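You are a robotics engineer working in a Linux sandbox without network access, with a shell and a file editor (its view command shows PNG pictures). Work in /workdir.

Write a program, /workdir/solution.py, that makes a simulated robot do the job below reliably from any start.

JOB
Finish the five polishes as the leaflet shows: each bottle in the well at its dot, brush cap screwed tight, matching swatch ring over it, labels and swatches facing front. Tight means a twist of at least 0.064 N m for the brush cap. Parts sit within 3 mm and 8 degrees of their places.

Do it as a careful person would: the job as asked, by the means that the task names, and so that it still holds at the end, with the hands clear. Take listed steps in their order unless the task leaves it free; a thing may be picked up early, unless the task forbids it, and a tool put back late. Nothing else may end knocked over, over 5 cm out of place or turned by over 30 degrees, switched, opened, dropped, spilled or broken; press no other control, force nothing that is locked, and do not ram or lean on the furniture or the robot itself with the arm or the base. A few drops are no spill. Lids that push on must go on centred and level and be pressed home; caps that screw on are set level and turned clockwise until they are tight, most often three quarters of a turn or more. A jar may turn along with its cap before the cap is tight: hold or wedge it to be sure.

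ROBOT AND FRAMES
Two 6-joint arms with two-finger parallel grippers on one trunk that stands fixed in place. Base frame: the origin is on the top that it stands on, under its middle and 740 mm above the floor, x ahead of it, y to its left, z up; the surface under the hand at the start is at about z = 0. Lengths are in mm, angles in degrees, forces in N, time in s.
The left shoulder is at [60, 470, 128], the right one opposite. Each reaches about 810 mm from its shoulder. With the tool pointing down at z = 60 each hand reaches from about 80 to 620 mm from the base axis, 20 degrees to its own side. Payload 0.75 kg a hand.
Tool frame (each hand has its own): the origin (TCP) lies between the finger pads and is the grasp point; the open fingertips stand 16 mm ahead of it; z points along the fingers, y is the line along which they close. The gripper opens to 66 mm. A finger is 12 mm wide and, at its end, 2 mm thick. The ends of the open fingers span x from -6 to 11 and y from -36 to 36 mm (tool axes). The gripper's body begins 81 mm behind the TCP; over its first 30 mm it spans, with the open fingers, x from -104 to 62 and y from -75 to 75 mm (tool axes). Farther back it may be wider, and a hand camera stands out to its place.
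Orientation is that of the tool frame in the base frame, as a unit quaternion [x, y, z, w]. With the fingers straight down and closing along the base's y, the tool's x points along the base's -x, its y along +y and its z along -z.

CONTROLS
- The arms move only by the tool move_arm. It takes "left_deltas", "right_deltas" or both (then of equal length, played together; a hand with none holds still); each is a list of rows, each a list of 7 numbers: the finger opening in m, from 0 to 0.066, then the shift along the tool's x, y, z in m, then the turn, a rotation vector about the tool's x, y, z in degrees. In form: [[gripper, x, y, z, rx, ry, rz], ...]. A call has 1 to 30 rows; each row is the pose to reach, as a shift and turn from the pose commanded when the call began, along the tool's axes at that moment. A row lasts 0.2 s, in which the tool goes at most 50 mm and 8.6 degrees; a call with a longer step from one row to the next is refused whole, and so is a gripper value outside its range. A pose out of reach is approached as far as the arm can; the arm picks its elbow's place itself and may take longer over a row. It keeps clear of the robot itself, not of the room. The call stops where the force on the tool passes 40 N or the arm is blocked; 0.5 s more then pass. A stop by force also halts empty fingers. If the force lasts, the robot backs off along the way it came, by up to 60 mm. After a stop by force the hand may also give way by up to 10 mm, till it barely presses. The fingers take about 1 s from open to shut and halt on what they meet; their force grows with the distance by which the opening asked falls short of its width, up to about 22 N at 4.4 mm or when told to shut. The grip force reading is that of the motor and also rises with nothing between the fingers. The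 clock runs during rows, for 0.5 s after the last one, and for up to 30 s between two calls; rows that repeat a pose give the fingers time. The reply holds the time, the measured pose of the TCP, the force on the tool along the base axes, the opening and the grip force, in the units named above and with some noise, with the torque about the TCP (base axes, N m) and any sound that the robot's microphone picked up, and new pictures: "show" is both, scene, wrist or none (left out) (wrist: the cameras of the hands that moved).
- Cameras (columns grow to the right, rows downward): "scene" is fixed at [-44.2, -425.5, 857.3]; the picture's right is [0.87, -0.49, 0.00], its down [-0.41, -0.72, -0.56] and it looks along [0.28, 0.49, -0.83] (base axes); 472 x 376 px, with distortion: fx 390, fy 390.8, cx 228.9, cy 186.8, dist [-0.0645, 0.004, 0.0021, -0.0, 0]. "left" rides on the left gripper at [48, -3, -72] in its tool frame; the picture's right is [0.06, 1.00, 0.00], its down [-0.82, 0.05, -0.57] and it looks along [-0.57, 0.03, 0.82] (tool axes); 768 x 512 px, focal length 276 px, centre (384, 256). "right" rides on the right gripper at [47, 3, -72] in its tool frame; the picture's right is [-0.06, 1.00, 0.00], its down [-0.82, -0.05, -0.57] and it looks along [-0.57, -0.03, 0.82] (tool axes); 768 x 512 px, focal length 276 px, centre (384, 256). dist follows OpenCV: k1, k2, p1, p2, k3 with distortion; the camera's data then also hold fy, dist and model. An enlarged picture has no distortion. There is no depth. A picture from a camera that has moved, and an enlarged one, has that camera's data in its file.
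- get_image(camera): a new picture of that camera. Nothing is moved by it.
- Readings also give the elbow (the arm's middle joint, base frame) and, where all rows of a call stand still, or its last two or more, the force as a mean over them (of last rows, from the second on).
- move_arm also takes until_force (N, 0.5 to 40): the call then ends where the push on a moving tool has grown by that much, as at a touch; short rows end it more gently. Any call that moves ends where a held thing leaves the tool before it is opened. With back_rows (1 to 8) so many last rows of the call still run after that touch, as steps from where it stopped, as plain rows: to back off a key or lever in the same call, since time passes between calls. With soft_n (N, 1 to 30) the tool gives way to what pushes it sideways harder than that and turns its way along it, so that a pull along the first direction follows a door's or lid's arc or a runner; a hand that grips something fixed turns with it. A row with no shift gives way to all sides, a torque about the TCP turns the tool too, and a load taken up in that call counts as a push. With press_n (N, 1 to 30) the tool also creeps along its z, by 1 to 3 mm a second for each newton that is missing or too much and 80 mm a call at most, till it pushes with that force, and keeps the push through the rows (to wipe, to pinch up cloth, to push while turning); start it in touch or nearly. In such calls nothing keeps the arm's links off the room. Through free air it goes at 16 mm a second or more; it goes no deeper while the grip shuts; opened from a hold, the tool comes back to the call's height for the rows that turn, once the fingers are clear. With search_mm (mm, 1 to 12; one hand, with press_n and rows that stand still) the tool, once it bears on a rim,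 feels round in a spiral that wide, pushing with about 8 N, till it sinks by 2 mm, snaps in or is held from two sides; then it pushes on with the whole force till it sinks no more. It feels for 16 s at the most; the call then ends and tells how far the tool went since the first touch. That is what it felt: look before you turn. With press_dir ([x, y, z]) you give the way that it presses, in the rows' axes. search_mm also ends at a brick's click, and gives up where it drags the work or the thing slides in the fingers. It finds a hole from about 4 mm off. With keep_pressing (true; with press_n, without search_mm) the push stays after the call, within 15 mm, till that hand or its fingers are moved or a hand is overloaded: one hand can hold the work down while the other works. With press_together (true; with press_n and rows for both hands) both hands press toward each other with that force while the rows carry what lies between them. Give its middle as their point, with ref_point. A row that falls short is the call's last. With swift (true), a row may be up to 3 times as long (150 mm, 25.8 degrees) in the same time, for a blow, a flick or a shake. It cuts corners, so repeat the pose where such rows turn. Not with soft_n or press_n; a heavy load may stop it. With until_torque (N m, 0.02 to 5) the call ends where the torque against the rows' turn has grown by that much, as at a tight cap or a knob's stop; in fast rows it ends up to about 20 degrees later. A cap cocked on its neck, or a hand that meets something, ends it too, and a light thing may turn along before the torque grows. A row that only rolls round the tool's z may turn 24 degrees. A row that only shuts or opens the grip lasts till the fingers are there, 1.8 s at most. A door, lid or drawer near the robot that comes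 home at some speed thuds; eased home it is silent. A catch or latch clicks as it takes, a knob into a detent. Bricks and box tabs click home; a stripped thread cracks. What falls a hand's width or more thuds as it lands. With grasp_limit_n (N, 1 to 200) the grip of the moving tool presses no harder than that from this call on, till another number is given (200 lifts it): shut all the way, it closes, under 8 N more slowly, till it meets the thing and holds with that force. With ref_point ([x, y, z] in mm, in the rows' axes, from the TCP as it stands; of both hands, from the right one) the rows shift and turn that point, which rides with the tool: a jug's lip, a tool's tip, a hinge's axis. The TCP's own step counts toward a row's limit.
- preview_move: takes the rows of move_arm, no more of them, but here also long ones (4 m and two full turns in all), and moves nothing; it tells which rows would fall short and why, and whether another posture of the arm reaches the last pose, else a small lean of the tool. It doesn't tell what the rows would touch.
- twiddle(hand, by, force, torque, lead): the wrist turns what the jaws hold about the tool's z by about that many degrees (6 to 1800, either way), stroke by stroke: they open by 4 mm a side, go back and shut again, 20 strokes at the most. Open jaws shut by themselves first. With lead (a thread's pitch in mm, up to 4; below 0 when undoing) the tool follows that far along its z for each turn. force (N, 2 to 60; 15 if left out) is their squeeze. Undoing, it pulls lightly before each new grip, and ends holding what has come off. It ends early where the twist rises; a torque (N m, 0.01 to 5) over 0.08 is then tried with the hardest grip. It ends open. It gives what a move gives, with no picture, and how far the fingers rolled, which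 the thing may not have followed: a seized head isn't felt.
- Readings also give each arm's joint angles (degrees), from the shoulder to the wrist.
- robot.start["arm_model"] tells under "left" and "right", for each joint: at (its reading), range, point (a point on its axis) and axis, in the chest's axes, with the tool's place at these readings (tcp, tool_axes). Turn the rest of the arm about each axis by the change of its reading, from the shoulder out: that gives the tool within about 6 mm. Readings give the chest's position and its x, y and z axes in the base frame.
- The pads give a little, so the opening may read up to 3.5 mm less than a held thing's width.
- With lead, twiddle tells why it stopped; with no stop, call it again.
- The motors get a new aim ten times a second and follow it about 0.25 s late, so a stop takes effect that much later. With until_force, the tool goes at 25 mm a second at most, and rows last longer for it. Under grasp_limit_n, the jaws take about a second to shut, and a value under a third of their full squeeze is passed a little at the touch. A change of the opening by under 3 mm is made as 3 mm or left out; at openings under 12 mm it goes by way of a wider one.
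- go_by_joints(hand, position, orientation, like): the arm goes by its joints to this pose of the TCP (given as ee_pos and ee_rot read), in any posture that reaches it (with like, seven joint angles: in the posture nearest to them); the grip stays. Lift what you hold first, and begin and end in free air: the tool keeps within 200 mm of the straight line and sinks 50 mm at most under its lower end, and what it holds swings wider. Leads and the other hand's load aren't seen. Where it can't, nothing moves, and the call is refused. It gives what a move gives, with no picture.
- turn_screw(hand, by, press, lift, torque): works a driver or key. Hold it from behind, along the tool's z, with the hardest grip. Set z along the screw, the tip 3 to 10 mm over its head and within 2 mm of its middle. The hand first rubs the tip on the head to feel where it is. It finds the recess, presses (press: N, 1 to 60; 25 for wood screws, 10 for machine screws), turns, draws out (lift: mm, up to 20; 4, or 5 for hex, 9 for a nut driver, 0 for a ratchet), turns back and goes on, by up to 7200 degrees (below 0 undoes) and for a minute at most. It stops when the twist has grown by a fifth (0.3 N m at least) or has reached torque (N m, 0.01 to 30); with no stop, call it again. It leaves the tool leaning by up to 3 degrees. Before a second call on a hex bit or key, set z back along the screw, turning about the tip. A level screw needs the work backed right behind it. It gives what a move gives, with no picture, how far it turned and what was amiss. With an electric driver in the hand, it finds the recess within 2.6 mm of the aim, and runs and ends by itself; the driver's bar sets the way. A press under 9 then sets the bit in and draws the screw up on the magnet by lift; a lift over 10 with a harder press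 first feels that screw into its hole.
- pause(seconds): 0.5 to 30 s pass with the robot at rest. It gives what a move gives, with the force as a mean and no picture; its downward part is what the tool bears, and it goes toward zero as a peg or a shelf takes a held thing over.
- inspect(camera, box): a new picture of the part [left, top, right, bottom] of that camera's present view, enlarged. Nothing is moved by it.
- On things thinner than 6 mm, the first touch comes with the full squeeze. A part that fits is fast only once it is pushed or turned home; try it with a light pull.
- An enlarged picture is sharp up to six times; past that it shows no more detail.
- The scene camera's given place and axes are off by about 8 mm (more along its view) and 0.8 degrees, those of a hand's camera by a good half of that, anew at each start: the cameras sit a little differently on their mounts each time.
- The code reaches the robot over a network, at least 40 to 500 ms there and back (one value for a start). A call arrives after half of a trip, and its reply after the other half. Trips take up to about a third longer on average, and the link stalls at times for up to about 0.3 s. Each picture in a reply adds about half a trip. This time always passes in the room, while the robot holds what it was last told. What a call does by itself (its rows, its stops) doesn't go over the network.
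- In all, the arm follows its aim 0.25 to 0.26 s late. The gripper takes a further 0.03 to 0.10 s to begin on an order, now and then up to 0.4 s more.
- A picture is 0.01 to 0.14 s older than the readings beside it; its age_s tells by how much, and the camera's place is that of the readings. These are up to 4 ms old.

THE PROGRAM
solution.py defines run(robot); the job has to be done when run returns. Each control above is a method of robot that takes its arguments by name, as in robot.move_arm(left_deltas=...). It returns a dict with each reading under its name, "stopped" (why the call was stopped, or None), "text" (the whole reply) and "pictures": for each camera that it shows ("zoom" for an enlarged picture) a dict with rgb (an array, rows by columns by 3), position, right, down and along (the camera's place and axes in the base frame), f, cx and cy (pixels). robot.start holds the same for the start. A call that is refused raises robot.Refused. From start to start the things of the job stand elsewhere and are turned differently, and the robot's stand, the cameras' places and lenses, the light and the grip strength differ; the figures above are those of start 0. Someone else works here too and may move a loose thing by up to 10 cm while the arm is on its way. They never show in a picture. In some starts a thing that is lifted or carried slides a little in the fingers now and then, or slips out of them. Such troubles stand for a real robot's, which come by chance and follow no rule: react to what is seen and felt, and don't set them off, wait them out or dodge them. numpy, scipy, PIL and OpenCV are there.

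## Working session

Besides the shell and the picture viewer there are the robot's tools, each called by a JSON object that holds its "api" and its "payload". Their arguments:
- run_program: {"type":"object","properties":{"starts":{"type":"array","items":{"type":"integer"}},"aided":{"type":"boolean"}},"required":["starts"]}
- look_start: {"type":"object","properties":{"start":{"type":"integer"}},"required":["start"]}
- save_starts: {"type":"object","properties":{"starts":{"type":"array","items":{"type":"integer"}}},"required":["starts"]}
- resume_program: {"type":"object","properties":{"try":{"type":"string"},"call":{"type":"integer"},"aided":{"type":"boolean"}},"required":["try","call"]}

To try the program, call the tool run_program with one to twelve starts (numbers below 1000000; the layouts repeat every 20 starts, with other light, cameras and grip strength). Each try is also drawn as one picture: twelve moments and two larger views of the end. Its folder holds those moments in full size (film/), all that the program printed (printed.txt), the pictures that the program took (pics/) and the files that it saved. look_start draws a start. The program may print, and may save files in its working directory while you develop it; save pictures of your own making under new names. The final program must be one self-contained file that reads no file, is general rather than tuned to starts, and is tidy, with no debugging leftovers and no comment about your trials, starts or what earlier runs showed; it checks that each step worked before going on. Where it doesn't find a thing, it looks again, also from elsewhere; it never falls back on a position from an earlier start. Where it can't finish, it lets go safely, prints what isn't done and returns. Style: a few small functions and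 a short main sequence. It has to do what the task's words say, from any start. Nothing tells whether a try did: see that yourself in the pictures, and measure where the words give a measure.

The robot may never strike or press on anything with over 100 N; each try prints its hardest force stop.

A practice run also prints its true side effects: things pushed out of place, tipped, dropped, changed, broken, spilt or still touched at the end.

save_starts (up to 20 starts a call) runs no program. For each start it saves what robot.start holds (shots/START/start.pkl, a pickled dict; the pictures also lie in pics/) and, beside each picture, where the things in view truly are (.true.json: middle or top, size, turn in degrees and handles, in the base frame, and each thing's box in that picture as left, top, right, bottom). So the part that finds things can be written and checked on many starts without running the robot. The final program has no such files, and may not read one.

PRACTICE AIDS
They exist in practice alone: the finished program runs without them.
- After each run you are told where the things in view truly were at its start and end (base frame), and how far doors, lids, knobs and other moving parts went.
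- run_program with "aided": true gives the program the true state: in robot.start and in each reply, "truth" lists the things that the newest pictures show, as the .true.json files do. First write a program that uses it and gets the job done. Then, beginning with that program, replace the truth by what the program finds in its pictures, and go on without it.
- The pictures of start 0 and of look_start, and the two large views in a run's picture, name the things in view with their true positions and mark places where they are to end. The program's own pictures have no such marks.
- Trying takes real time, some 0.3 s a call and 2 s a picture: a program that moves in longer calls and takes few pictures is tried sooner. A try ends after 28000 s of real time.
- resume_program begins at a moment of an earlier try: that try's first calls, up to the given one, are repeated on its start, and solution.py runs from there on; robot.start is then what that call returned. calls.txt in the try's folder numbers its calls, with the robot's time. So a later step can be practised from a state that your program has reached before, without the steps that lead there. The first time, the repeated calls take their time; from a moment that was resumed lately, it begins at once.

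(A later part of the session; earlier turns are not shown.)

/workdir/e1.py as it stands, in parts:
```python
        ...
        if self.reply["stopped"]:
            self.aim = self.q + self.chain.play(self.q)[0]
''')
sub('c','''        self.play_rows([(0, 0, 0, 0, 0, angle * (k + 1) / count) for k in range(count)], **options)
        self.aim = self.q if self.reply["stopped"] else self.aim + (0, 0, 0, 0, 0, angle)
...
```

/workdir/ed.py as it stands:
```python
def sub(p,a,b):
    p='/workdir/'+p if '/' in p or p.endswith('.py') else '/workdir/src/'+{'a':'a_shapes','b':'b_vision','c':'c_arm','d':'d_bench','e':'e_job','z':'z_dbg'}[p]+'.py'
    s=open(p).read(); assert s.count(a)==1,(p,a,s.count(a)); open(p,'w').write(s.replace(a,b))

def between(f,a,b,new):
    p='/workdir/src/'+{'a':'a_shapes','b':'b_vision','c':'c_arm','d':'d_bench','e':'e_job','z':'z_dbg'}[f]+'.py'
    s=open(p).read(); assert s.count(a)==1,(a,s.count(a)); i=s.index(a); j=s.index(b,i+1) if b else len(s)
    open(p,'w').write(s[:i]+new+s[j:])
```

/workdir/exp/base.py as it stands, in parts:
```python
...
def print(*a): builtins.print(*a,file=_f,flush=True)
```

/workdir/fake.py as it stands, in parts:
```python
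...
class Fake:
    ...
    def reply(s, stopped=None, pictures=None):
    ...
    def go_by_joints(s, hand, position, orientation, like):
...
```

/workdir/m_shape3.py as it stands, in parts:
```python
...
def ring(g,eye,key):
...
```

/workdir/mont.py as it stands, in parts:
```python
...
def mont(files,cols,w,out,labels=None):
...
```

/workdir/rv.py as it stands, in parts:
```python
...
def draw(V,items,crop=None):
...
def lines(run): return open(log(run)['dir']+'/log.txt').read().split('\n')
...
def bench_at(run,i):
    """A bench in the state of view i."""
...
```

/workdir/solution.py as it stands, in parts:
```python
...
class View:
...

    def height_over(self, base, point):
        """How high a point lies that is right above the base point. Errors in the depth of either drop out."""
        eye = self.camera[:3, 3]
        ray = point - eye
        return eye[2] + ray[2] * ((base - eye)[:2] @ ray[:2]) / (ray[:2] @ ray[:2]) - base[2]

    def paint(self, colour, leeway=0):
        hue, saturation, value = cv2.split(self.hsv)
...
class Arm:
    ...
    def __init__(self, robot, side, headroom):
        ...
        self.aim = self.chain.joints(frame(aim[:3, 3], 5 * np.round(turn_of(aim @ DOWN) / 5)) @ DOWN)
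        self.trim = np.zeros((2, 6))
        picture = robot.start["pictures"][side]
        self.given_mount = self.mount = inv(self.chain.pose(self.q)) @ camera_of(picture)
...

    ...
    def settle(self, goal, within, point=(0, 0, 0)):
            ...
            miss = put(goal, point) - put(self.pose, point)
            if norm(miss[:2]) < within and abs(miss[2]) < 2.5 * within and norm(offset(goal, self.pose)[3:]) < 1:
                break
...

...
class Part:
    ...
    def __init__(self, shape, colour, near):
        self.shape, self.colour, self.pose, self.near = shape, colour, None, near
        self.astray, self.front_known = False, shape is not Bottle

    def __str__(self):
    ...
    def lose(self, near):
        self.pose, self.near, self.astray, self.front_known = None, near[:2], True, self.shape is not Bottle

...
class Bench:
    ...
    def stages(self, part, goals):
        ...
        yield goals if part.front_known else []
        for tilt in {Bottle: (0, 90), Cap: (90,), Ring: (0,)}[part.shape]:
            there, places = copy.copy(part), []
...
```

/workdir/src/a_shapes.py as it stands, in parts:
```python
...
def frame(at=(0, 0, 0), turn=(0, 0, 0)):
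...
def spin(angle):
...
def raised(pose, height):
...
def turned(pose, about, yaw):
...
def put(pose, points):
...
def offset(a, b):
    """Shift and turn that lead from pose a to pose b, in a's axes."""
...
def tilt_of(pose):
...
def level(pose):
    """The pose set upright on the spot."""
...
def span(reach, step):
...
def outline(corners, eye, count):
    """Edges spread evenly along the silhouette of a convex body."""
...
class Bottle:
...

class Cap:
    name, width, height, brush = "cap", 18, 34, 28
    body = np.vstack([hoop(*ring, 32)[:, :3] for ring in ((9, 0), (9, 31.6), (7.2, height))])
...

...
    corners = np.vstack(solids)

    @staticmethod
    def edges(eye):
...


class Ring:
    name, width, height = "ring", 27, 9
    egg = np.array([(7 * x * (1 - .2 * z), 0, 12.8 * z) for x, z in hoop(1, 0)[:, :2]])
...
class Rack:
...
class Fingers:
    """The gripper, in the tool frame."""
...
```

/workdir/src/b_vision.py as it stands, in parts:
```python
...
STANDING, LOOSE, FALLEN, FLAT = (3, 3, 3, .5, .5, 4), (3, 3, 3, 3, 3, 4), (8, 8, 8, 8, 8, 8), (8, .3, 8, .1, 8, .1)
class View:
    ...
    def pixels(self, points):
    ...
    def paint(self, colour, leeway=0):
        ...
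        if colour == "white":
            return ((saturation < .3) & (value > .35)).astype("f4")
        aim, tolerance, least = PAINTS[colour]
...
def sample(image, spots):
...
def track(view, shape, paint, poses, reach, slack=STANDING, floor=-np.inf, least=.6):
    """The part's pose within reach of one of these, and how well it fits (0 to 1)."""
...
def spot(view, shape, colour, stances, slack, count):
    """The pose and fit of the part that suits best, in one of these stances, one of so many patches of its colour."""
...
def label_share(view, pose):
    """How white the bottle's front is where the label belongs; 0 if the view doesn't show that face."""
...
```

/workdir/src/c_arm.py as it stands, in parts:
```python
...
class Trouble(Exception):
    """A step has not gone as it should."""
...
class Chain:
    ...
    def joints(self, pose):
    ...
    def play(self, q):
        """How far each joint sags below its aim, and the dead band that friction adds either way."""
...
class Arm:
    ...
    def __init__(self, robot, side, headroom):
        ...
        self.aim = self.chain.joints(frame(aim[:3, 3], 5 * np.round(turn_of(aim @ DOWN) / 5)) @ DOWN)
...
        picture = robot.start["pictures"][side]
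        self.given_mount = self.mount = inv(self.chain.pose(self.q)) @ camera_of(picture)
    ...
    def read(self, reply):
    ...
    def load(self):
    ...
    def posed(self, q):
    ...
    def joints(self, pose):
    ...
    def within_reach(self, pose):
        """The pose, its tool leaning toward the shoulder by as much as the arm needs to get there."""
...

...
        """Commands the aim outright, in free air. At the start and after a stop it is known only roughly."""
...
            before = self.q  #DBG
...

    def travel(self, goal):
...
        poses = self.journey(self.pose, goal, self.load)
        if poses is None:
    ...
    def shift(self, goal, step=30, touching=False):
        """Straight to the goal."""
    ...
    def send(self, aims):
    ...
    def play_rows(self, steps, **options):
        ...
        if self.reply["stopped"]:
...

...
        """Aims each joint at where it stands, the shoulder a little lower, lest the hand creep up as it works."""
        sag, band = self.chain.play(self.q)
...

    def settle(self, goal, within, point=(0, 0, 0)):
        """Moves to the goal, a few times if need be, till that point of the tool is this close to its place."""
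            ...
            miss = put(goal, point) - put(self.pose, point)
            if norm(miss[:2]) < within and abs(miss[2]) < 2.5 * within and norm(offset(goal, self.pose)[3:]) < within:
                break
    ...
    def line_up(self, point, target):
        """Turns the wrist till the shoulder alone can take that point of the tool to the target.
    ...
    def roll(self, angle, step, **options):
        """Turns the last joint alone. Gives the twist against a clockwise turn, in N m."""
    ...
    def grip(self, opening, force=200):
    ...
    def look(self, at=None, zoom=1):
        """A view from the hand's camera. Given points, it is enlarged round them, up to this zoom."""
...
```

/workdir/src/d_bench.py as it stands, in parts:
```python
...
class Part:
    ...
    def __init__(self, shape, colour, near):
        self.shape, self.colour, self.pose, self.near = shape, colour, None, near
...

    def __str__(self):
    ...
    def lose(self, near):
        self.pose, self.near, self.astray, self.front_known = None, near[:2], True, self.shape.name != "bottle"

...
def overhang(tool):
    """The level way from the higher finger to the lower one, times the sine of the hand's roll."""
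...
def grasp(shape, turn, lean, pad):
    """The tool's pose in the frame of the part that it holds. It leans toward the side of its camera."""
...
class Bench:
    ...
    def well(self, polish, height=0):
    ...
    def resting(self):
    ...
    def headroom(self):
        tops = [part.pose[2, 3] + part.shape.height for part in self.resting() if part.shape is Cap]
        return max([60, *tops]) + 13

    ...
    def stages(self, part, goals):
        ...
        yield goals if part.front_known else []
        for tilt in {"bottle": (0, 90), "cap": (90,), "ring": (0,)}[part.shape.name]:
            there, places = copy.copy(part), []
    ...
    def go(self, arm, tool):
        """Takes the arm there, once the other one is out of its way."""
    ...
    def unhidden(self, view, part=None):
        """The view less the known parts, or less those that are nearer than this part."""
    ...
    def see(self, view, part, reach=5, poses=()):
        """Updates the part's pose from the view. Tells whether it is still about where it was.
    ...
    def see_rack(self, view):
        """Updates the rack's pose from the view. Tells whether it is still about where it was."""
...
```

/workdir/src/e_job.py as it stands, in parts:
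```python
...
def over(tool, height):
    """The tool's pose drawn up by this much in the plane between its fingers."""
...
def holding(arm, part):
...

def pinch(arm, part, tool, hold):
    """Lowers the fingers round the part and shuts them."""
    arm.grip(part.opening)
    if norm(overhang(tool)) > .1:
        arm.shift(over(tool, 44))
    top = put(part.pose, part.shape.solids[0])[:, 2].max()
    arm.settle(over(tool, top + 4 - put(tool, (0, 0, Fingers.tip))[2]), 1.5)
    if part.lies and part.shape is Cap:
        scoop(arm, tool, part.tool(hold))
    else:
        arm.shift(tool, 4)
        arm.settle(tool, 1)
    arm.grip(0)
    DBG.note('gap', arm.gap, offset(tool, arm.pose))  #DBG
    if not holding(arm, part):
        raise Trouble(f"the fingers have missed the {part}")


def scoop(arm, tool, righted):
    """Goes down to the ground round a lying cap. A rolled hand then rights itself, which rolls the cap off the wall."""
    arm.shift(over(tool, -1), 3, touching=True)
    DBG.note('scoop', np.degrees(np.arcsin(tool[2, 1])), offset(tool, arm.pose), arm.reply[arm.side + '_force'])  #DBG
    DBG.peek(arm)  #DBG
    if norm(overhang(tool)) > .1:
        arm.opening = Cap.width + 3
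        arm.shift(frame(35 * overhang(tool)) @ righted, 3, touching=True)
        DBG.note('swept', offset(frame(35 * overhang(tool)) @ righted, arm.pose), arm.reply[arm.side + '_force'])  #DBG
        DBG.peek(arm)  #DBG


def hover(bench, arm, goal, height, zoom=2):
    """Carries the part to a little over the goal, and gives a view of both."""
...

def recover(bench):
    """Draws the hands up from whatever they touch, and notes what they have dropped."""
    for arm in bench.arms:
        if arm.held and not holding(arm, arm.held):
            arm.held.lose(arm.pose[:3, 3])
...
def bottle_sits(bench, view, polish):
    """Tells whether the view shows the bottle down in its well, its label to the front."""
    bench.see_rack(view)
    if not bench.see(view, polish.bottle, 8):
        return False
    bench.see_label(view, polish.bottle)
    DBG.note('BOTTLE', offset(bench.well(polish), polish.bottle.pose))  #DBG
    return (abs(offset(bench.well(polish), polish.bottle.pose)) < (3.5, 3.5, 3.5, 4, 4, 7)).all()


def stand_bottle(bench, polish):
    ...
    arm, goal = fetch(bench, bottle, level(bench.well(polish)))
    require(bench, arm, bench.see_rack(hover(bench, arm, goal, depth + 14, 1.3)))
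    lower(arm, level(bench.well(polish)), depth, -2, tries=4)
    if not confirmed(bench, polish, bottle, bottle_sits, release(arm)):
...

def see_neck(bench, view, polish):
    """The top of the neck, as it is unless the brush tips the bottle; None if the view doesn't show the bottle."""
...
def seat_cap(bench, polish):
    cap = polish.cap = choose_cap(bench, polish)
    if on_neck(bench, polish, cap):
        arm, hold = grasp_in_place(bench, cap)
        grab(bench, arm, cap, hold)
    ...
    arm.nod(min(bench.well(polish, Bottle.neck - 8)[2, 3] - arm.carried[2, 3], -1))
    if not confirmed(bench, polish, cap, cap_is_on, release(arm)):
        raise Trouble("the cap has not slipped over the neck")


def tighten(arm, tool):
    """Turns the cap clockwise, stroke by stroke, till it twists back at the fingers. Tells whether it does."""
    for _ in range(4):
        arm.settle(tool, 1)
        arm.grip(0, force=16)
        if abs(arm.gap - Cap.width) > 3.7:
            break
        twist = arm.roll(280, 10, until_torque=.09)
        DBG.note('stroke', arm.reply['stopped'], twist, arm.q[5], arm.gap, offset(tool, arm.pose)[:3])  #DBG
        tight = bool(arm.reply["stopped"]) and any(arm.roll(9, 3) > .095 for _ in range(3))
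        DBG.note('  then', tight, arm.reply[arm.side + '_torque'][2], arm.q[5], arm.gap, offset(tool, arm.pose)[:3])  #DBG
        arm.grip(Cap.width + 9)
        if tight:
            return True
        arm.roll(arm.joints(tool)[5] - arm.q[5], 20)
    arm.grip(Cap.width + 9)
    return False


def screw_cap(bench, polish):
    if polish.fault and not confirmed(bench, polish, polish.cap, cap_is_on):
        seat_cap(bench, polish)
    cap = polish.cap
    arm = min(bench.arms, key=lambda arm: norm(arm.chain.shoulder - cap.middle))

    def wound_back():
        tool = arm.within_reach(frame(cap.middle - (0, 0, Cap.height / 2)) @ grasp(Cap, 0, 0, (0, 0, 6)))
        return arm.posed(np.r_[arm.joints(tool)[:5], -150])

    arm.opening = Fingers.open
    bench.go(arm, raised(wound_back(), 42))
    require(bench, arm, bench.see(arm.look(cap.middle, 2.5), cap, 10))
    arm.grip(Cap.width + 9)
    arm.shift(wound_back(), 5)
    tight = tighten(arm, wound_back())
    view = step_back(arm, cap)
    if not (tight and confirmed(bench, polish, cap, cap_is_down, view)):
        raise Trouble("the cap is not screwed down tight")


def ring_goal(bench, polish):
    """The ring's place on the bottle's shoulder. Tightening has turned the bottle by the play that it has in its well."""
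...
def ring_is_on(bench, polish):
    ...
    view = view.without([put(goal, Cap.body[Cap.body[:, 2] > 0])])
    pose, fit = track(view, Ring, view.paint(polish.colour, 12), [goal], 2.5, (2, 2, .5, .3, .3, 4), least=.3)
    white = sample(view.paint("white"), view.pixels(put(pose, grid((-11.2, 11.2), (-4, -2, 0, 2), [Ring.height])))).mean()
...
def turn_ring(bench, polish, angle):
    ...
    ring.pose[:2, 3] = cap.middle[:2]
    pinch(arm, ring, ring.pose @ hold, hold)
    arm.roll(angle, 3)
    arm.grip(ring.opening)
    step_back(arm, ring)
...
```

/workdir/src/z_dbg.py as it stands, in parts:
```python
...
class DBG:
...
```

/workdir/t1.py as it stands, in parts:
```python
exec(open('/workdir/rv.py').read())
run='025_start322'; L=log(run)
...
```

```bash
cd /workdir && diff -rq src src_bak_027; python3 - <<'E'
from ed import sub, between
# ---- arm
sub('c',"""        self.trim = np.zeros((2, 6))
""","""        self.trim, self.adrift = np.zeros((2, 6)), True
""")
sub('c',"""    def travel(self, goal):
        poses =""","""    def anchor(self):
        \"\"\"Commands the aim outright, in free air. At the start and after a stop it is known only roughly.\"\"\"
        pose = self.chain.pose(self.aim)
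        with suppress(self.robot.Refused):
            before = self.q  #DBG
            self.read(self.robot.go_by_joints(hand=self.side, position=pose[:3, 3].tolist(),
                                              orientation=Rotation.from_matrix(pose[:3, :3]).as_quat().tolist(),
                                              like=list(self.reply[self.side + "_joint angles"])))
            self.trim, self.adrift = np.zeros((2, 6)), bool(self.reply["stopped"])
            DBG.note('anchored', self.side, self.q - before, self.aim - self.q, self.reply['stopped'])  #DBG

    def travel(self, goal):
        if self.adrift:
            self.anchor()
        poses =""")
sub('c',"""            self.aim = self.q + self.chain.play(self.q)[0]

""","""            self.aim, self.adrift = self.q + self.chain.play(self.q)[0], True

    def relax(self):
        \"\"\"Aims each joint at where it stands, the shoulder a little lower, lest the hand creep up as it works.\"\"\"
        sag, band = self.chain.play(self.q)
        self.send([self.q + sag + self.trim.mean(0) + band * (0, .4, 0, 0, 0, 0)])

""")
sub('c',"norm(offset(goal, self.pose)[3:]) < 1:","norm(offset(goal, self.pose)[3:]) < within:")
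# ---- shapes
sub('a',"""class Cap:
""","""class Cap:
""")
sub('a',"""class Ring:
""","""class CappedBottle(Bottle):
    solids = Bottle.body, Cap.body + (0, 0, Bottle.height + 1)
    corners = np.vstack(solids)

    @staticmethod
    def edges(eye):
        body, cap = (outline(solid, eye, 50) for solid in CappedBottle.solids)
        return np.vstack([body, cap[abs(cap[:, 5]) > .9]])


class Ring:
""")
# ---- bench
sub('d',"""        self.astray, self.front_known = False, shape is not Bottle
""","""        self.astray, self.front_known = False, shape.name != "bottle"
""")
sub('d',"near[:2], True, self.shape is not Bottle","near[:2], True, self.shape.name != \"bottle\"")
sub('d',"""{Bottle: (0, 90), Cap: (90,), Ring: (0,)}[part.shape]""","""{"bottle": (0, 90), "cap": (90,), "ring": (0,)}[part.shape.name]""")
sub('b',"""    def height_over(self, base, point):
        \"\"\"How high a point lies that is right above the base point. Errors in the depth of either drop out.\"\"\"
        eye = self.camera[:3, 3]
        ray = point - eye
        return eye[2] + ray[2] * ((base - eye)[:2] @ ray[:2]) / (ray[:2] @ ray[:2]) - base[2]

""","")
E
grep -n "height_over\|is Bottle\|is not Bottle" src/*.py
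```

```text
src/e_job.py:55:        if part.shape is Bottle and norm(part.middle - expected) > 15:
```

```bash
cd /workdir && python3 - <<'E'
from ed import sub, between
sub('e',"if part.shape is Bottle and norm","if part in bench.bottles and norm")
between('e','def pinch(','def scoop(','''def pinch(arm, part, tool, hold):
    """Lowers the fingers round the part and shuts them."""
    arm.grip(part.opening)
    if norm(overhang(tool)) > .1:
        arm.shift(over(tool, 44))
    poise(arm, part, tool)
    if part.lies and part.shape is Cap:
        scoop(arm, tool, part.tool(hold))
    else:
        surround(arm, part, tool)
    arm.grip(0)
    DBG.note('gap', arm.gap, offset(tool, arm.pose))  #DBG
    if not holding(arm, part):
        raise Trouble(f"the fingers have missed the {part}")


def poise(arm, part, tool):
    """Lines the fingers up just over the part."""
    top = put(part.pose, part.shape.solids[0])[:, 2].max()
    arm.settle(over(tool, top + 4 - put(tool, (0, 0, Fingers.tip))[2]), 1.5)


def surround(arm, part, tool):
    arm.shift(tool, 4)
    DBG.note('surround', (arm.pose - tool)[:3, 3])  #DBG
    if (arm.pose - tool)[2, 3] > 10:
        raise Trouble(f"the fingers have come down on the {part}")
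    arm.settle(tool, 1)


''')
sub('e',"""    return (abs(offset(bench.well(polish), polish.bottle.pose)) < (3.5, 3.5, 3.5, 4, 4, 7)).all()
""","""    miss = offset(bench.well(polish), polish.bottle.pose)
    return polish.bottle.front_known and (abs(miss) < (3.5, 3.5, 3.5, 4, 4, 7)).all()
""")
sub('e',"""    require(bench, arm, bench.see_rack(hover(bench, arm, goal, depth + 14, 1.3)))
""","""    require(bench, arm, bench.see_rack(hover(bench, arm, goal, depth + 14, 1.3)) or arm.doubt > 0)
""")
sub('e',"""def see_neck(""",'''def mend(bench, polish):
    """After a mishap, stands the bottle anew if it has been knocked or turned. A cap that it wears goes along."""
    bottle, held = polish.bottle, [arm.held for arm in bench.arms if arm.held]
    if held and bottle not in held:
        return
    capped = bottle.shape is CappedBottle
    if held or bottle.pose is None or not confirmed(bench, polish, bottle, bottle_sits):
        if capped:
            polish.cap.lose(bench.well(polish)[:3, 3])
        stand_bottle(bench, polish)
    if capped and polish.cap.pose is None:
        polish.cap.pose = level(bench.well(polish, Bottle.height + 5))


def see_neck(''')
sub('e',"""    cap = polish.cap = choose_cap(bench, polish)
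""","""    cap = polish.cap = choose_cap(bench, polish)
    polish.bottle.shape = Bottle
""")
sub('e',"""    if not confirmed(bench, polish, cap, cap_is_on, release(arm)):
""","""    polish.bottle.shape = CappedBottle
    if not confirmed(bench, polish, cap, cap_is_on, release(arm)):
""")
between('e','def tighten(','def ring_goal(','''def tighten(arm, tool):
    """Turns the cap clockwise, stroke by stroke, till it twists back at the fingers. Tells whether it does."""
    for _ in range(4):
        arm.settle(tool, 2)
        arm.line_up((0, 0, 0), np.r_[tool[:2, 3], arm.pose[2, 3]])
        arm.grip(0, force=16)
        if abs(arm.gap - Cap.width) > 3.7:
            break
        gripped = offset(tool, arm.pose)[:3]  #DBG
        arm.relax()
        relaxed = offset(tool, arm.pose)[:3]  #DBG
        arm.roll(280, 10, until_torque=.09)
        DBG.note('stroke', bool(arm.reply['stopped']), arm.reply[arm.side + '_torque'][2], arm.q[5], arm.gap, gripped, relaxed, offset(tool, arm.pose)[:3])  #DBG
        tight = bool(arm.reply["stopped"]) and any(arm.roll(9, 3) > .095 for _ in range(3))
        DBG.note('  then', tight, arm.reply[arm.side + '_torque'][2], arm.q[5], arm.gap, offset(tool, arm.pose)[:3])  #DBG
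        arm.grip(Cap.width + 9)
        if tight:
            return True
        arm.roll(arm.joints(tool)[5] - arm.q[5], 20)
    arm.grip(Cap.width + 9)
    return False


def screw_cap(bench, polish):
    if polish.fault and not confirmed(bench, polish, polish.cap, cap_is_on):
        seat_cap(bench, polish)
    cap = polish.cap
    arm = min(bench.arms, key=lambda arm: norm(arm.chain.shoulder - cap.middle))

    def wound_back():
        tool = arm.within_reach(frame(cap.middle - (0, 0, Cap.height / 2)) @ grasp(Cap, 0, 0, (0, 0, 6)))
        return arm.posed(np.r_[arm.joints(tool)[:5], -150])

    arm.opening = Fingers.open
    bench.go(arm, raised(wound_back(), 42))
    require(bench, arm, bench.see(arm.look(cap.middle, 2.5), cap, 10))
    arm.grip(Cap.width + 20)
    poise(arm, cap, wound_back())
    surround(arm, cap, wound_back())
    polish.bottle.front_known = False
    tight = tighten(arm, wound_back())
    view = step_back(arm, cap)
    if not (tight and confirmed(bench, polish, cap, cap_is_down, view)):
        raise Trouble("the cap is not screwed down tight")
    if not confirmed(bench, polish, polish.bottle, bottle_sits):
        raise Trouble("the bottle has not stayed in its place")


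''')
sub('e',"""track(view, Ring, view.paint(polish.colour, 12), [goal], 2.5, (2, 2, .5, .3, .3, 4), least=.3)""",
"""track(view, Ring, view.paint(polish.colour, 12), [goal @ spin(turn) for turn in span(21, 7)], 2.5,
                      (2, 2, .5, .3, .3, 4), least=.3)""")
sub('e',"pinch(arm, ring, ring.pose @ hold, hold)","pinch(arm, ring, raised(ring.pose @ hold, 2), hold)")
sub('e',"""    arm.roll(angle, 3)
""","""    arm.relax()
    arm.roll(angle, 3)
    DBG.note('turned', angle, offset(raised(ring.pose @ hold, 2), arm.pose))  #DBG
    DBG.peek(arm)  #DBG
""")
sub('e',"""                recover(bench)
            DBG.note('====='""","""                recover(bench)
            if polish.fault and step is not stand_bottle:
                mend(bench, polish)
            DBG.note('====='""")
sub('d',"""        tops = [part.pose[2, 3] + part.shape.height for part in self.resting() if part.shape is Cap]
""","""        tops = [part.pose[2, 3] + part.shape.corners[:, 2].max() for part in self.resting()]
""")
E
cat > /tmp/cb.py <<'E'
exec(open('/workdir/rv.py').read())
class N:
    def note(s,*a):
        if a[0]=='see': s.fit=a[2]
    def __getattr__(s,n): return lambda *a,**k:None
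DBG=N(); rows=[]
for d in sorted(glob.glob('/workdir/runs/027_start*')):
    run=os.path.basename(d); ls=lines(run); step=None; out=[]
    for n,l in enumerate(ls):
        if '=====' in l: step,col=l.split()[-2:]
        if step=='screw_cap' and ' RIM ' in l or ' RING ' in l:
            i=int(l.split()[2][1:]); V,v=view(run,i); b,arm=bench_at(run,i); p=b.polishes[Rack.colours.index(col)]
            if p.bottle.pose is None: continue
            p.bottle.shape=CappedBottle; p.bottle.front_known=False
            ok=bottle_sits(b,V,p); m=offset(b.well(p),p.bottle.pose)
            out.append('%s%d:%d%d %.2f'%('r' if 'RING' in l else 'v',i,ok,p.bottle.front_known,DBG.fit)); rows.append(np.r_['RING' in l,DBG.fit,m])
    print(run[-3:],' | '.join(out))
rows=np.array(rows)
for k in (0,1): print(np.percentile(rows[rows[:,0]==k,1:],[2,10,50,90,98],axis=0))
E
python3 /tmp/cb.py
```

```text
Traceback (most recent call last):
  File "/tmp/cb.py", line 15, in <module>
    ok=bottle_sits(b,V,p); m=offset(b.well(p),p.bottle.pose)
  File "<string>", line 258, in bottle_sits
  File "<string>", line 237, in see_rack
TypeError: 'numpy.float64' object is not callable
```

```bash
cd /workdir && sed -i 's/s.fit=a\[2\]/s.score=a[2]/; s/DBG\.fit/DBG.score/g' /tmp/cb.py && python3 /tmp/cb.py
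```

```text
348 v116:11 1.00 | v118:00 0.82 | v121:00 0.42 | v134:00 0.00 | v145:00 0.00 | v177:00 0.00 | v191:00 0.76 | v193:00 0.74 | v195:00 0.00 | v231:00 0.00 | v245:00 0.00
350 v109:01 0.64 | v112:11 0.92 | v115:11 0.96 | v117:00 0.95 | v119:00 1.00 | v121:00 0.86 | v123:00 0.91 | r131:11 0.51 | r139:11 0.70 | r144:11 0.57 | r149:00 0.41 | r154:11 0.49
352 v90:00 0.79 | v92:11 1.00 | v94:11 0.95 | v96:00 0.92 | v98:00 0.96 | r106:11 0.53 | r111:11 0.55 | r116:00 0.24 | r121:01 0.52 | r126:11 0.51
353 v73:11 0.89 | v75:11 1.00 | v77:00 0.72 | v79:00 0.86 | v81:00 0.75 | r89:00 0.03 | r97:11 0.55 | r102:01 0.49 | r106:00 0.00 | r110:00 0.00 | r115:11 0.61 | r120:11 0.71
354 v91:11 0.96 | v93:11 1.00 | v95:11 0.78 | v97:11 1.00 | v99:00 0.97 | r104:00 0.28 | r109:11 0.64 | r114:00 0.39 | r120:11 0.62 | r125:01 0.66
355 v76:11 0.93 | v78:00 0.84 | v80:00 0.89 | v82:00 0.41 | v84:00 0.85 | r92:00 0.27 | r100:00 0.37 | r106:11 0.59 | r111:00 0.34 | r117:11 0.88 | r121:00 0.00 | r123:00 0.00 | r126:11 0.62 | r130:00 0.42 | r134:00 0.00
357 v101:11 1.00 | v103:11 0.96 | v105:11 0.85 | v107:00 0.72 | v109:00 0.88 | r117:11 0.58 | r132:01 0.51 | r137:11 0.52 | r142:11 0.47 | r147:11 0.67
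358 v76:11 1.00 | v78:11 0.94 | v80:01 0.79 | v82:00 0.83 | v84:00 0.86 | r92:00 0.31 | r100:11 0.66 | r105:00 0.40 | r109:00 0.30 | r113:00 0.00 | r117:00 0.00 | r119:00 0.00 | r124:11 0.55 | r129:11 0.46
361 v93:11 0.94 | v95:11 1.00 | v97:00 0.62 | v101:00 0.24 | v110:00 0.34 | v120:00 0.35 | v132:00 0.52 | v151:00 0.89 | v153:00 0.00 | v187:00 0.39 | v199:00 0.14 | v211:00 0.61 | v223:00 0.15 | v237:00 0.00 | v255:00 0.30
362 v128:11 1.00 | v130:11 0.92 | v132:11 0.88 | v134:11 1.00 | v136:00 0.95 | r141:00 0.21 | r146:01 0.59 | r151:11 0.56 | r156:11 0.49 | r161:11 0.53
363 v91:11 0.88 | v93:11 1.00 | v95:00 0.77 | v97:00 0.77 | v99:00 0.92 | r107:00 0.41 | r112:11 0.51 | r117:00 0.27 | r122:11 0.65 | r127:11 0.59
367 v92:00 1.00 | v94:00 1.00 | v96:01 0.89 | v98:00 0.95 | v100:00 0.85 | r108:11 0.71 | r116:00 0.69 | r121:00 0.33 | r126:11 0.53 | r131:00 0.43
[[ 0.   -3.73 -1.92 -1.04 -2.13 -1.2  -4.37]
 [ 0.1  -1.57 -1.43 -0.19 -1.19 -0.73 -3.31]
 [ 0.86  0.33  0.02  0.35 -0.05 -0.11 -1.58]
 [ 1.    1.26  1.64  1.88  1.14  0.73  1.54]
 [ 1.    7.51  8.    2.56  2.19  1.42  1.98]]
[[ 0.   -2.64 -5.61 -3.1  -2.57 -1.96 -2.79]
 [ 0.   -1.21 -3.04 -0.99 -1.93 -1.03 -1.97]
 [ 0.51 -0.26 -0.53  0.26  0.06 -0.09 -0.36]
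 [ 0.66  0.57  1.27  1.57  1.13  0.77  0.93]
 [ 0.71  1.24  2.32  2.3   2.51  1.55  2.7 ]]
```

```bash
cd /workdir && cat > /tmp/cb.py <<'E'
exec(open('/workdir/rv.py').read())
class N:
    def note(s,*a):
        if a[0]=='see': s.score=a[2]
    def __getattr__(s,n): return lambda *a,**k:None
DBG=N(); rows=[]
for d in sorted(glob.glob('/workdir/runs/02[67]_start*')):
    run=os.path.basename(d); ls=lines(run); step=None; out=[]
    for n,l in enumerate(ls):
        if '=====' in l: step,col=l.split()[-2:]
        if ' RING ' in l:
            i=int(l.split()[2][1:]); V,v=view(run,i); b,arm=bench_at(run,i); p=b.polishes[Rack.colours.index(col)]
            p.cap=min([c for c in b.caps if c.pose is not None],key=lambda c:norm(c.middle-b.well(p,50)[:3,3]))
            h=rim_height(b,V,p); out.append('%d:%.1f %.2f %.2f'%(i,h,DBG.score,label_share(V,b.well(p))))
    print(run[-3:],' | '.join(out))
E
python3 /tmp/cb.py
```

```text
328 117:2.2 0.76 1.00 | 125:0.5 0.82 1.00 | 130:-0.0 0.77 1.00 | 135:0.6 0.78 1.00 | 142:-0.0 0.81 0.99
334 
337 
341 118:1.7 0.66 1.00 | 126:1.0 0.70 1.00 | 131:0.3 0.76 1.00 | 136:1.5 0.73 0.99 | 154:1.4 0.68 1.00
342 123:1.8 0.70 1.00 | 128:0.5 0.77 1.00 | 133:1.2 0.68 1.00 | 138:0.6 0.78 1.00 | 143:0.8 0.73 1.00
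343 
344 145:0.2 0.75 0.97 | 150:4.2 0.56 0.73 | 154:4.8 0.60 0.74 | 159:-0.3 0.80 0.88 | 164:0.3 0.76 0.86 | 169:1.4 0.64 0.97
345 129:0.8 0.67 1.00 | 133:4.1 0.64 1.00 | 138:3.1 0.64 0.95 | 143:0.3 0.74 1.00 | 148:0.8 0.70 1.00 | 155:-0.4 0.75 1.00
346 117:-0.3 0.88 0.85 | 130:0.2 0.72 0.83 | 134:0.6 0.77 0.76 | 142:-0.2 0.75 0.67 | 147:2.3 0.67 0.64 | 152:0.8 0.75 0.19 | 163:2.3 0.72 0.64
347 
348 
350 131:0.5 0.84 0.98 | 139:0.3 0.76 0.97 | 144:2.4 0.75 0.98 | 149:2.4 0.76 0.99 | 154:1.6 0.62 1.00
352 106:2.0 0.67 1.00 | 111:1.0 0.66 1.00 | 116:0.2 0.80 1.00 | 121:0.6 0.75 1.00 | 126:-0.2 0.75 1.00
353 89:3.0 0.69 1.00 | 97:2.3 0.59 0.83 | 102:3.3 0.64 1.00 | 106:2.7 0.70 0.99 | 110:1.9 0.66 1.00 | 115:0.2 0.75 1.00 | 120:1.2 0.73 1.00
354 104:1.6 0.74 0.99 | 109:1.2 0.70 1.00 | 114:0.7 0.74 1.00 | 120:0.7 0.66 1.00 | 125:inf 0.59 1.00
355 92:0.9 0.69 1.00 | 100:1.9 0.58 1.00 | 106:0.3 0.73 1.00 | 111:1.0 0.72 1.00 | 117:0.5 0.73 1.00 | 121:0.5 0.70 1.00 | 123:0.5 0.74 1.00 | 126:0.4 0.70 1.00 | 130:0.6 0.70 1.00 | 134:inf 0.59 1.00
357 117:1.5 0.60 1.00 | 132:0.5 0.82 1.00 | 137:1.6 0.76 1.00 | 142:0.4 0.82 1.00 | 147:0.4 0.68 1.00
358 92:0.6 0.74 1.00 | 100:2.2 0.73 0.99 | 105:1.2 0.69 1.00 | 109:2.0 0.69 1.00 | 113:3.4 0.61 1.00 | 117:1.3 0.70 1.00 | 119:1.0 0.76 1.00 | 124:1.5 0.74 1.00 | 129:0.6 0.76 1.00
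361 
362 141:0.1 0.74 1.00 | 146:0.5 0.73 1.00 | 151:1.7 0.74 1.00 | 156:0.9 0.75 1.00 | 161:0.2 0.75 1.00
363 107:0.7 0.72 1.00 | 112:0.9 0.66 0.99 | 117:1.8 0.69 1.00 | 122:-0.3 0.78 1.00 | 127:0.7 0.80 1.00
367 108:-0.4 0.82 0.98 | 116:0.3 0.82 0.96 | 121:-0.6 0.80 0.00 | 126:-0.2 0.83 0.90 | 131:0.2 0.86 0.83
```

```bash
cd /workdir && cat > /tmp/lb.py <<'E'
exec(open('/workdir/rv.py').read())
ims=[]
for run,i,k in [('026_start346',152,3),('026_start346',163,4),('026_start346',147,2),('027_start367',121,2)]:
    V,v=view(run,i); b,arm=bench_at(run,i); b.see_rack(V); w=b.well(b.polishes[k])
    uv=V.pixels(put(w,Bottle.label)); hsv=sample(V.hsv,uv); print(run,i,'S',np.percentile(hsv[:,1],[10,50,90]),'V',np.percentile(hsv[:,2],[10,50,90]),'H',np.percentile(hsv[:,0],[10,50,90]))
    im=V.rgb[...,::-1].copy()
    for u in uv: cv2.circle(im,tuple(int(a) for a in u),1,(0,255,0),-1)
    c=uv.mean(0).astype(int); cv2.imwrite(f'/tmp/r{len(ims)}.png',im[max(c[1]-90,0):c[1]+130,c[0]-110:c[0]+110]); ims.append(f'/tmp/r{len(ims)}.png')
os.system('python3 /workdir/mont.py /tmp/m.png 4 330 '+' '.join(ims))
E
python3 /tmp/lb.py
```

```text
026_start346 152 S [0.   0.   0.03] V [0.   0.   0.05] H [0.   0.   2.77]Traceback (most recent call last):
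  File "/tmp/lb.py", line 8, in <module>
    c=uv.mean(0).astype(int); cv2.imwrite(f'/tmp/r{len(ims)}.png',im[max(c[1]-90,0):c[1]+130,c[0]-110:c[0]+110]); ims.append(f'/tmp/r{len(ims)}.png')
                              ~~~~~~~~~~~^^^^^^^^^^^^^^^^^^^^^^^^^^^^^^^^^^^^^^^^^^^^^^^^^^^^^^^^^^^^^^^^^^^^^^^
cv2.error: OpenCV(4.12.0) /io/opencv/modules/imgcodecs/src/loadsave.cpp:1146: error: (-215:Assertion failed) !_img.empty() in function 'imwrite'
```

View /tmp/m.png

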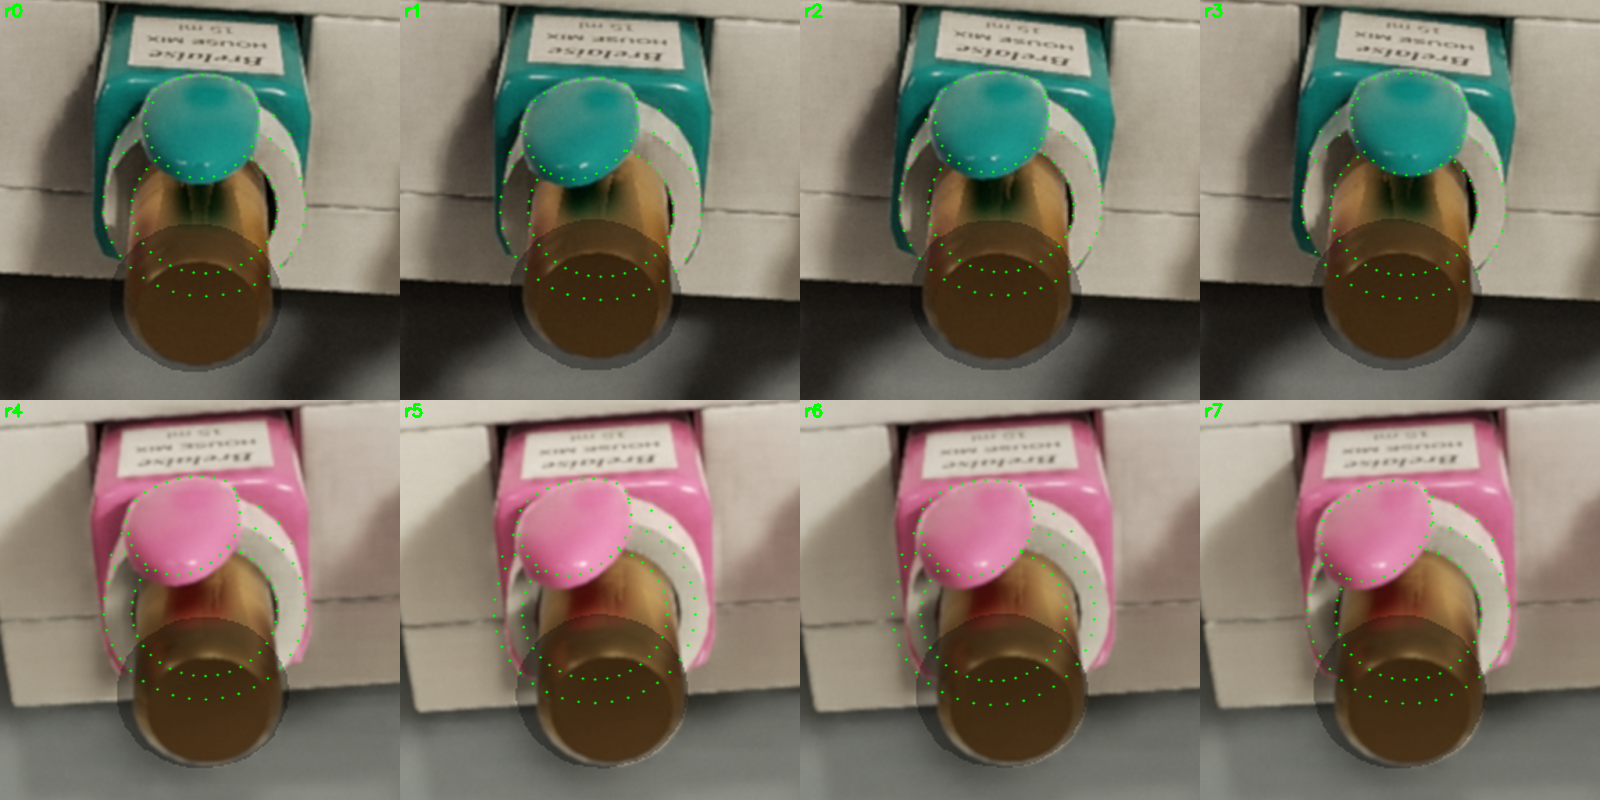

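```bash
cd /workdir && sed -i 's/w=b.well(b.polishes\[k\])/w=min((b.well(p) for p in b.polishes),key=lambda w:norm(V.pixels(w[:3,3])-(384,256)))/' /tmp/lb.py && python3 /tmp/lb.py
```

```text
026_start346 152 S [0.29 0.33 0.46] V [0.5  0.57 0.63] H [31.61 33.14 35.62]
026_start346 163 S [0.26 0.29 0.38] V [0.37 0.56 0.63] H [27.65 29.57 31.4 ]
026_start346 147 S [0.21 0.26 0.41] V [0.24 0.48 0.55] H [ 34.55  36.87 151.47]
027_start367 121 S [0.3  0.45 0.62] V [0.28 0.31 0.39] H [150.7  162.09 167.55]
```

View /tmp/m.png

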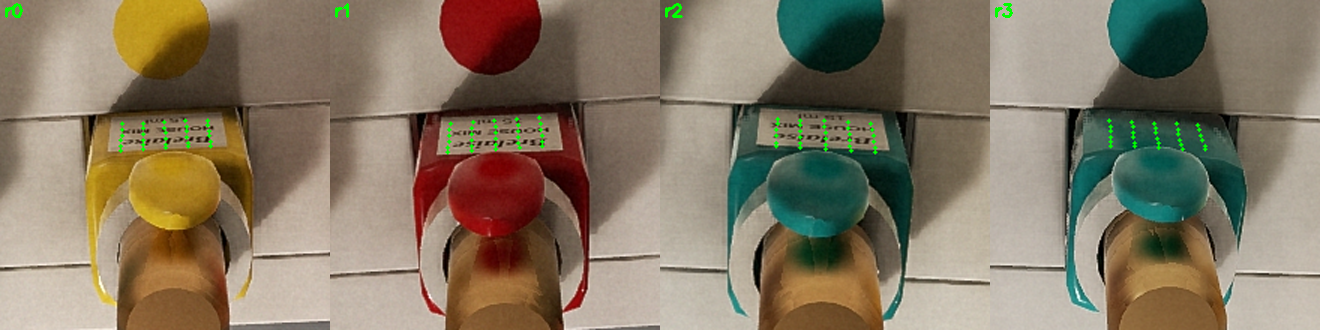

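```bash
cd /workdir && cat > /tmp/lc.py <<'E'
exec(open('/workdir/rv.py').read())
R=[]
for d in sorted(glob.glob('/workdir/runs/02[67]_start*')):
    run=os.path.basename(d); ls=lines(run); step=None
    if run[-3:] in ('334','337','343','347','348','361','367'): continue
    for n,l in enumerate(ls):
        if '=====' in l: step,col=l.split()[-2:]
        if ' RING ' in l or ' BOTTLE ' in l or (' RIM ' in l and step=='screw_cap'):
            i=int(l.split()[2][1:]); V,v=view(run,i); b,arm=bench_at(run,i); b.see_rack(V); k=Rack.colours.index(col); w=b.well(b.polishes[k])
            if ' RING ' not in l: V=b.unhidden(V,b.bottles[k])
            for turn in (0,90,180,270):
                pose=w@spin(turn); eye=V.eye(pose)-Bottle.label.mean(0); uv=V.pixels(put(pose,Bottle.label))
                if -eye[1]<.2*norm(eye) or sample(V.clear,uv).mean()<.8: continue
                h,s,val=sample(V.hsv,uv).T
                R.append((turn==0,k,int(run[-3:]),i,((s<.3)&(val>.35)).mean(),((s<np.where(abs(h-30)<11,.42,.3))&(val>.3)).mean(),np.median(s),np.median(h),-eye[1]/norm(eye)))
R=np.array(R); np.save('/tmp/lc.npy',R)
L=R[R[:,0]==1]; N=R[R[:,0]==0]; print(len(L),len(N))
print(L[np.argsort(L[:,4])][:10,1:]); print(L[np.argsort(L[:,5])][:5,1:]); print(N[np.argsort(-N[:,5])][:10,1:])
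E
python3 /tmp/lc.py
```

```text
148 102
[[  1.   346.   152.     0.23   0.83   0.33  33.14   0.33]
 [  2.   346.   147.     0.6    0.8    0.26  36.87   0.32]
 [  0.   346.   163.     0.6    0.93   0.29  29.57   0.34]
 [  2.   344.    33.     0.67   0.8    0.21  37.74   0.43]
 [  4.   346.    30.     0.7    0.8    0.25  27.95   0.42]
 [  3.   344.   150.     0.7    0.77   0.22  30.3    0.31]
 [  3.   346.   142.     0.7    0.83   0.27  31.44   0.31]
 [  3.   344.   154.     0.73   0.8    0.22  28.79   0.31]
 [  4.   346.   134.     0.77   0.8    0.25  29.15   0.31]
 [  4.   346.   130.     0.8    0.9    0.26  29.49   0.31]]
[[  3.   344.   150.     0.7    0.77   0.22  30.3    0.31]
 [  2.   344.    33.     0.67   0.8    0.21  37.74   0.43]
 [  3.   344.   154.     0.73   0.8    0.22  28.79   0.31]
 [  4.   346.    30.     0.7    0.8    0.25  27.95   0.42]
 [  4.   346.   134.     0.77   0.8    0.25  29.15   0.31]]
[[  2.   344.   133.     0.83   0.9    0.23 168.5    0.22]
 [  3.   358.    78.     0.53   0.73   0.26 325.14   0.21]
 [  2.   358.    80.     0.63   0.67   0.28 151.12   0.26]
 [  3.   346.   112.     0.27   0.33   0.32 300.9    0.35]
 [  3.   355.    78.     0.27   0.27   0.32 285.74   0.32]
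 [  3.   328.   103.     0.1    0.2    0.28 319.62   0.21]
 [  3.   362.    27.     0.     0.17   0.36 297.65   0.37]
 [  2.   358.    80.     0.     0.1    0.3  148.48   0.24]
 [  3.   342.    44.     0.     0.07   0.42 287.5    0.39]
 [  1.   328.   107.     0.     0.     0.65  41.92   0.38]]
```

```bash
cd /workdir && sed -i 's/((s<np.where(abs(h-30)<11,.42,.3))&(val>.3)).mean()/((s<np.where(abs(h-30)<13,.42,.2))\&(val>.3)).mean()/' /tmp/lc.py && python3 /tmp/lc.py | tail -15; python3 - <<'E'
import numpy as np
np.set_printoptions(precision=2,suppress=True)
R=np.load('/tmp/lc.npy'); L=R[R[:,0]==1]
for s in np.unique(L[:,2]): x=L[L[:,2]==s]; print(int(s),'sat',x[:,6].min().round(2),x[:,6].max().round(2),'hue',x[:,7].min().round(),x[:,7].max().round(),end=' | ')
E
```

```text
[[  2.   346.   147.     0.6    0.73   0.26  36.87   0.32]
 [  3.   344.   150.     0.7    0.77   0.22  30.3    0.31]
 [  3.   344.   154.     0.73   0.8    0.22  28.79   0.31]
 [  2.   344.    33.     0.67   0.8    0.21  37.74   0.43]
 [  3.   346.   142.     0.7    0.8    0.27  31.44   0.31]]
[[  2.   344.   133.     0.83   0.27   0.23 168.5    0.22]
 [  3.   358.    78.     0.53   0.17   0.26 325.14   0.21]
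 [  2.   358.    80.     0.63   0.03   0.28 151.12   0.26]
 [  4.   328.    19.     0.     0.     0.49 340.28   0.49]
 [  0.   328.    36.     0.     0.     0.88   1.57   0.43]
 [  4.   328.   101.     0.     0.     0.46 350.96   0.21]
 [  2.   328.    26.     0.     0.     0.43 173.53   0.42]
 [  3.   328.    23.     0.     0.     0.67 285.98   0.42]
 [  1.   328.   107.     0.     0.     0.65  41.92   0.38]
 [  0.   328.   109.     0.     0.     0.61   2.38   0.35]]
328 sat 0.06 0.12 hue 27.0 40.0 | 341 sat 0.08 0.15 hue 27.0 34.0 | 342 sat 0.05 0.06 hue 35.0 50.0 | 344 sat 0.18 0.26 hue 27.0 38.0 | 345 sat 0.14 0.21 hue 28.0 34.0 | 346 sat 0.24 0.33 hue 28.0 37.0 | 350 sat 0.14 0.2 hue 29.0 38.0 | 352 sat 0.08 0.14 hue 31.0 46.0 | 353 sat 0.05 0.08 hue 28.0 60.0 | 354 sat 0.09 0.13 hue 30.0 38.0 | 355 sat 0.07 0.11 hue 38.0 49.0 | 357 sat 0.04 0.08 hue 29.0 46.0 | 358 sat 0.12 0.14 hue 31.0 39.0 | 362 sat 0.05 0.11 hue 29.0 45.0 | 363 sat 0.05 0.08 hue 30.0 47.0 | 
```

```bash
cd /workdir && python3 - <<'E'
from ed import sub, between
sub('b',"""            return ((saturation < .3) & (value > .35)).astype("f4")""","""            return ((saturation < np.where(abs(hue - 30) < 13, .42, .2)) & (value > .3)).astype("f4")""")
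sub('e','''its label to the front."""
    bench.see_rack(view)
''','''its label to the front."""
    bench.see_rack(view)
    if polish.bottle.shape is CappedBottle and label_share(view, bench.well(polish)) > .55 and cap_is_on(bench, view, polish):
        return True
''')
E
cat > /tmp/rg2.py <<'E'
exec(open('/workdir/rv.py').read())
class N:
    def note(s,*a):
        if a[0]=='RING': s.last=a
    def __getattr__(s,n): return lambda *a,**k:None
DBG=N(); D=[]
for d in sorted(glob.glob('/workdir/runs/02[67]_start*')):
    run=os.path.basename(d); ls=lines(run)
    for n,l in enumerate(ls):
        if '=====' in l: step,col=l.split()[-2:]
        if ' RING ' in l:
            old=[float(x) for x in re.findall(r'-?\d+\.\d*',l.split('RING')[1])]
            i=int(l.split()[2][1:]); V,v=view(run,i); b,arm=bench_at(run,i); p=b.polishes[Rack.colours.index(col)]
            b.look_at_front=lambda p:V; ok=ring_is_on(b,p); _,f,w,o=DBG.last
            if abs(o[5]-old[-1])>1.5 or w<.5 or f<.55 or not ok: print(run[-3:],i,col,ok,'old',old[0],old[1],old[-1],'new %.2f %.2f'%(f,w),o)
            D.append((f,w))
print(len(D),np.percentile(D,[0,5,50],axis=0))
E
python3 /tmp/rg2.py
```

```text
346 117 pink False old 0.53 0.0 -26.03 new 0.47 0.00 [ -0.3    1.76  -0.02  -0.06   0.03 -15.65]
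355 121 pink True old 0.49 0.92 7.55 new 0.69 1.00 [-0.89  0.92 -0.55 -0.06  0.07 14.37]
355 123 pink True old 0.48 0.95 5.57 new 0.73 0.92 [-0.93  0.91 -0.5  -0.07  0.07 14.  ]
367 121 teal True old 0.79 1.0 4.37 new 0.81 1.00 [ 0.57 -1.52  1.06 -0.27 -0.05  2.37]
95 [[0.47 0.  ]
 [0.68 0.91]
 [0.75 1.  ]]
```

```bash
cd /workdir && cat > /tmp/cs.py <<'E'
exec(open('/workdir/rv.py').read())
ims=[]
for run,i,k in [('027_start361',99,1),('027_start361',101,1),('027_start361',100,1),('027_start348',121,None),('027_start348',120,None),('027_start367',96,2)]:
    V,v=view(run,i); b,arm=bench_at(run,i)
    if k is None:
        ls=lines(run); col=None
        for l in ls:
            if '=====' in l: col=l.split()[-1]
            if ' v%d '%i in l: break
        k=Rack.colours.index(col)
    p=b.polishes[k]; cap=min([c for c in b.caps if c.pose is not None],key=lambda c:norm(c.middle-b.well(p,50)[:3,3])); cap.pose=None; p.bottle.pose=None
    W=b.unhidden(V); t=time.time()
    pose,fit=spot(W,CappedBottle,p.colour,CappedBottle.fallen,FALLEN,2)
    print(run,i,p.colour,v['zoom'],'%.2f'%fit,offset(b.well(p),pose),tilt_of(pose),time.time()-t)
    cv2.imwrite(f'/tmp/r{len(ims)}.png',draw(W,[(CappedBottle,pose)],(put(b.well(p),(0,0,35)),60))); ims.append(f'/tmp/r{len(ims)}.png')
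os.system('python3 /workdir/mont.py /tmp/m.png 3 420 '+' '.join(ims))
E
python3 /tmp/cs.py
```

```text
027_start361 99 yellow 2.0 0.58 [ 5.13 -0.2   3.11 16.08 17.21 90.24] 20.993803075970664 1.7550933361053467
027_start361 101 yellow 2.5 0.52 [-30.12  11.61   9.53  71.3   68.1   74.2 ] 89.2553249827446 1.751140832901001
027_start361 100 yellow 1 0.62 [-1.59 12.38  2.45 17.95  2.08  0.55] 18.071284880982784 1.442681074142456
027_start348 121 teal 2.5 0.86 [  1.27  -3.98   6.25  -1.47  36.62 175.4 ] 23.80933984481146 1.7958052158355713Traceback (most recent call last):
  File "/tmp/cs.py", line 10, in <module>
    k=Rack.colours.index(col)
ValueError: tuple.index(x): x not in tuple
```

View /tmp/m.png

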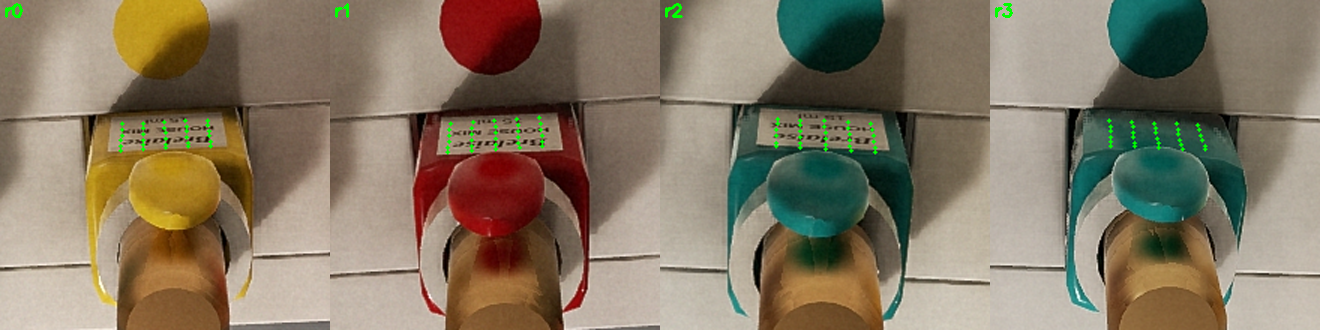

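```bash
cd /workdir && sed -i "s/('027_start348',121,None),('027_start348',120,None)/('027_start348',121,2),('027_start348',120,2)/" /tmp/cs.py && python3 /tmp/cs.py
```

```text
027_start361 99 yellow 2.0 0.58 [ 5.13 -0.2   3.11 16.08 17.21 90.24] 20.993803075970664 1.7301759719848633
027_start361 101 yellow 2.5 0.52 [-30.12  11.61   9.53  71.3   68.1   74.2 ] 89.2553249827446 2.224573850631714
027_start361 100 yellow 1 0.62 [-1.59 12.38  2.45 17.95  2.08  0.55] 18.071284880982784 1.3738365173339844
027_start348 121 teal 2.5 0.86 [  1.27  -3.98   6.25  -1.47  36.62 175.4 ] 23.80933984481146 1.871129035949707
027_start348 120 teal 1 0.72 [  1.73  -2.97   5.26  -2.28  34.07 175.86] 22.18174265737766 2.566560745239258
027_start367 96 teal 2.0 0.82 [ 3.55  1.03  1.94  1.96 -3.81 -2.81] 4.249465204932778 2.3444559574127197
```

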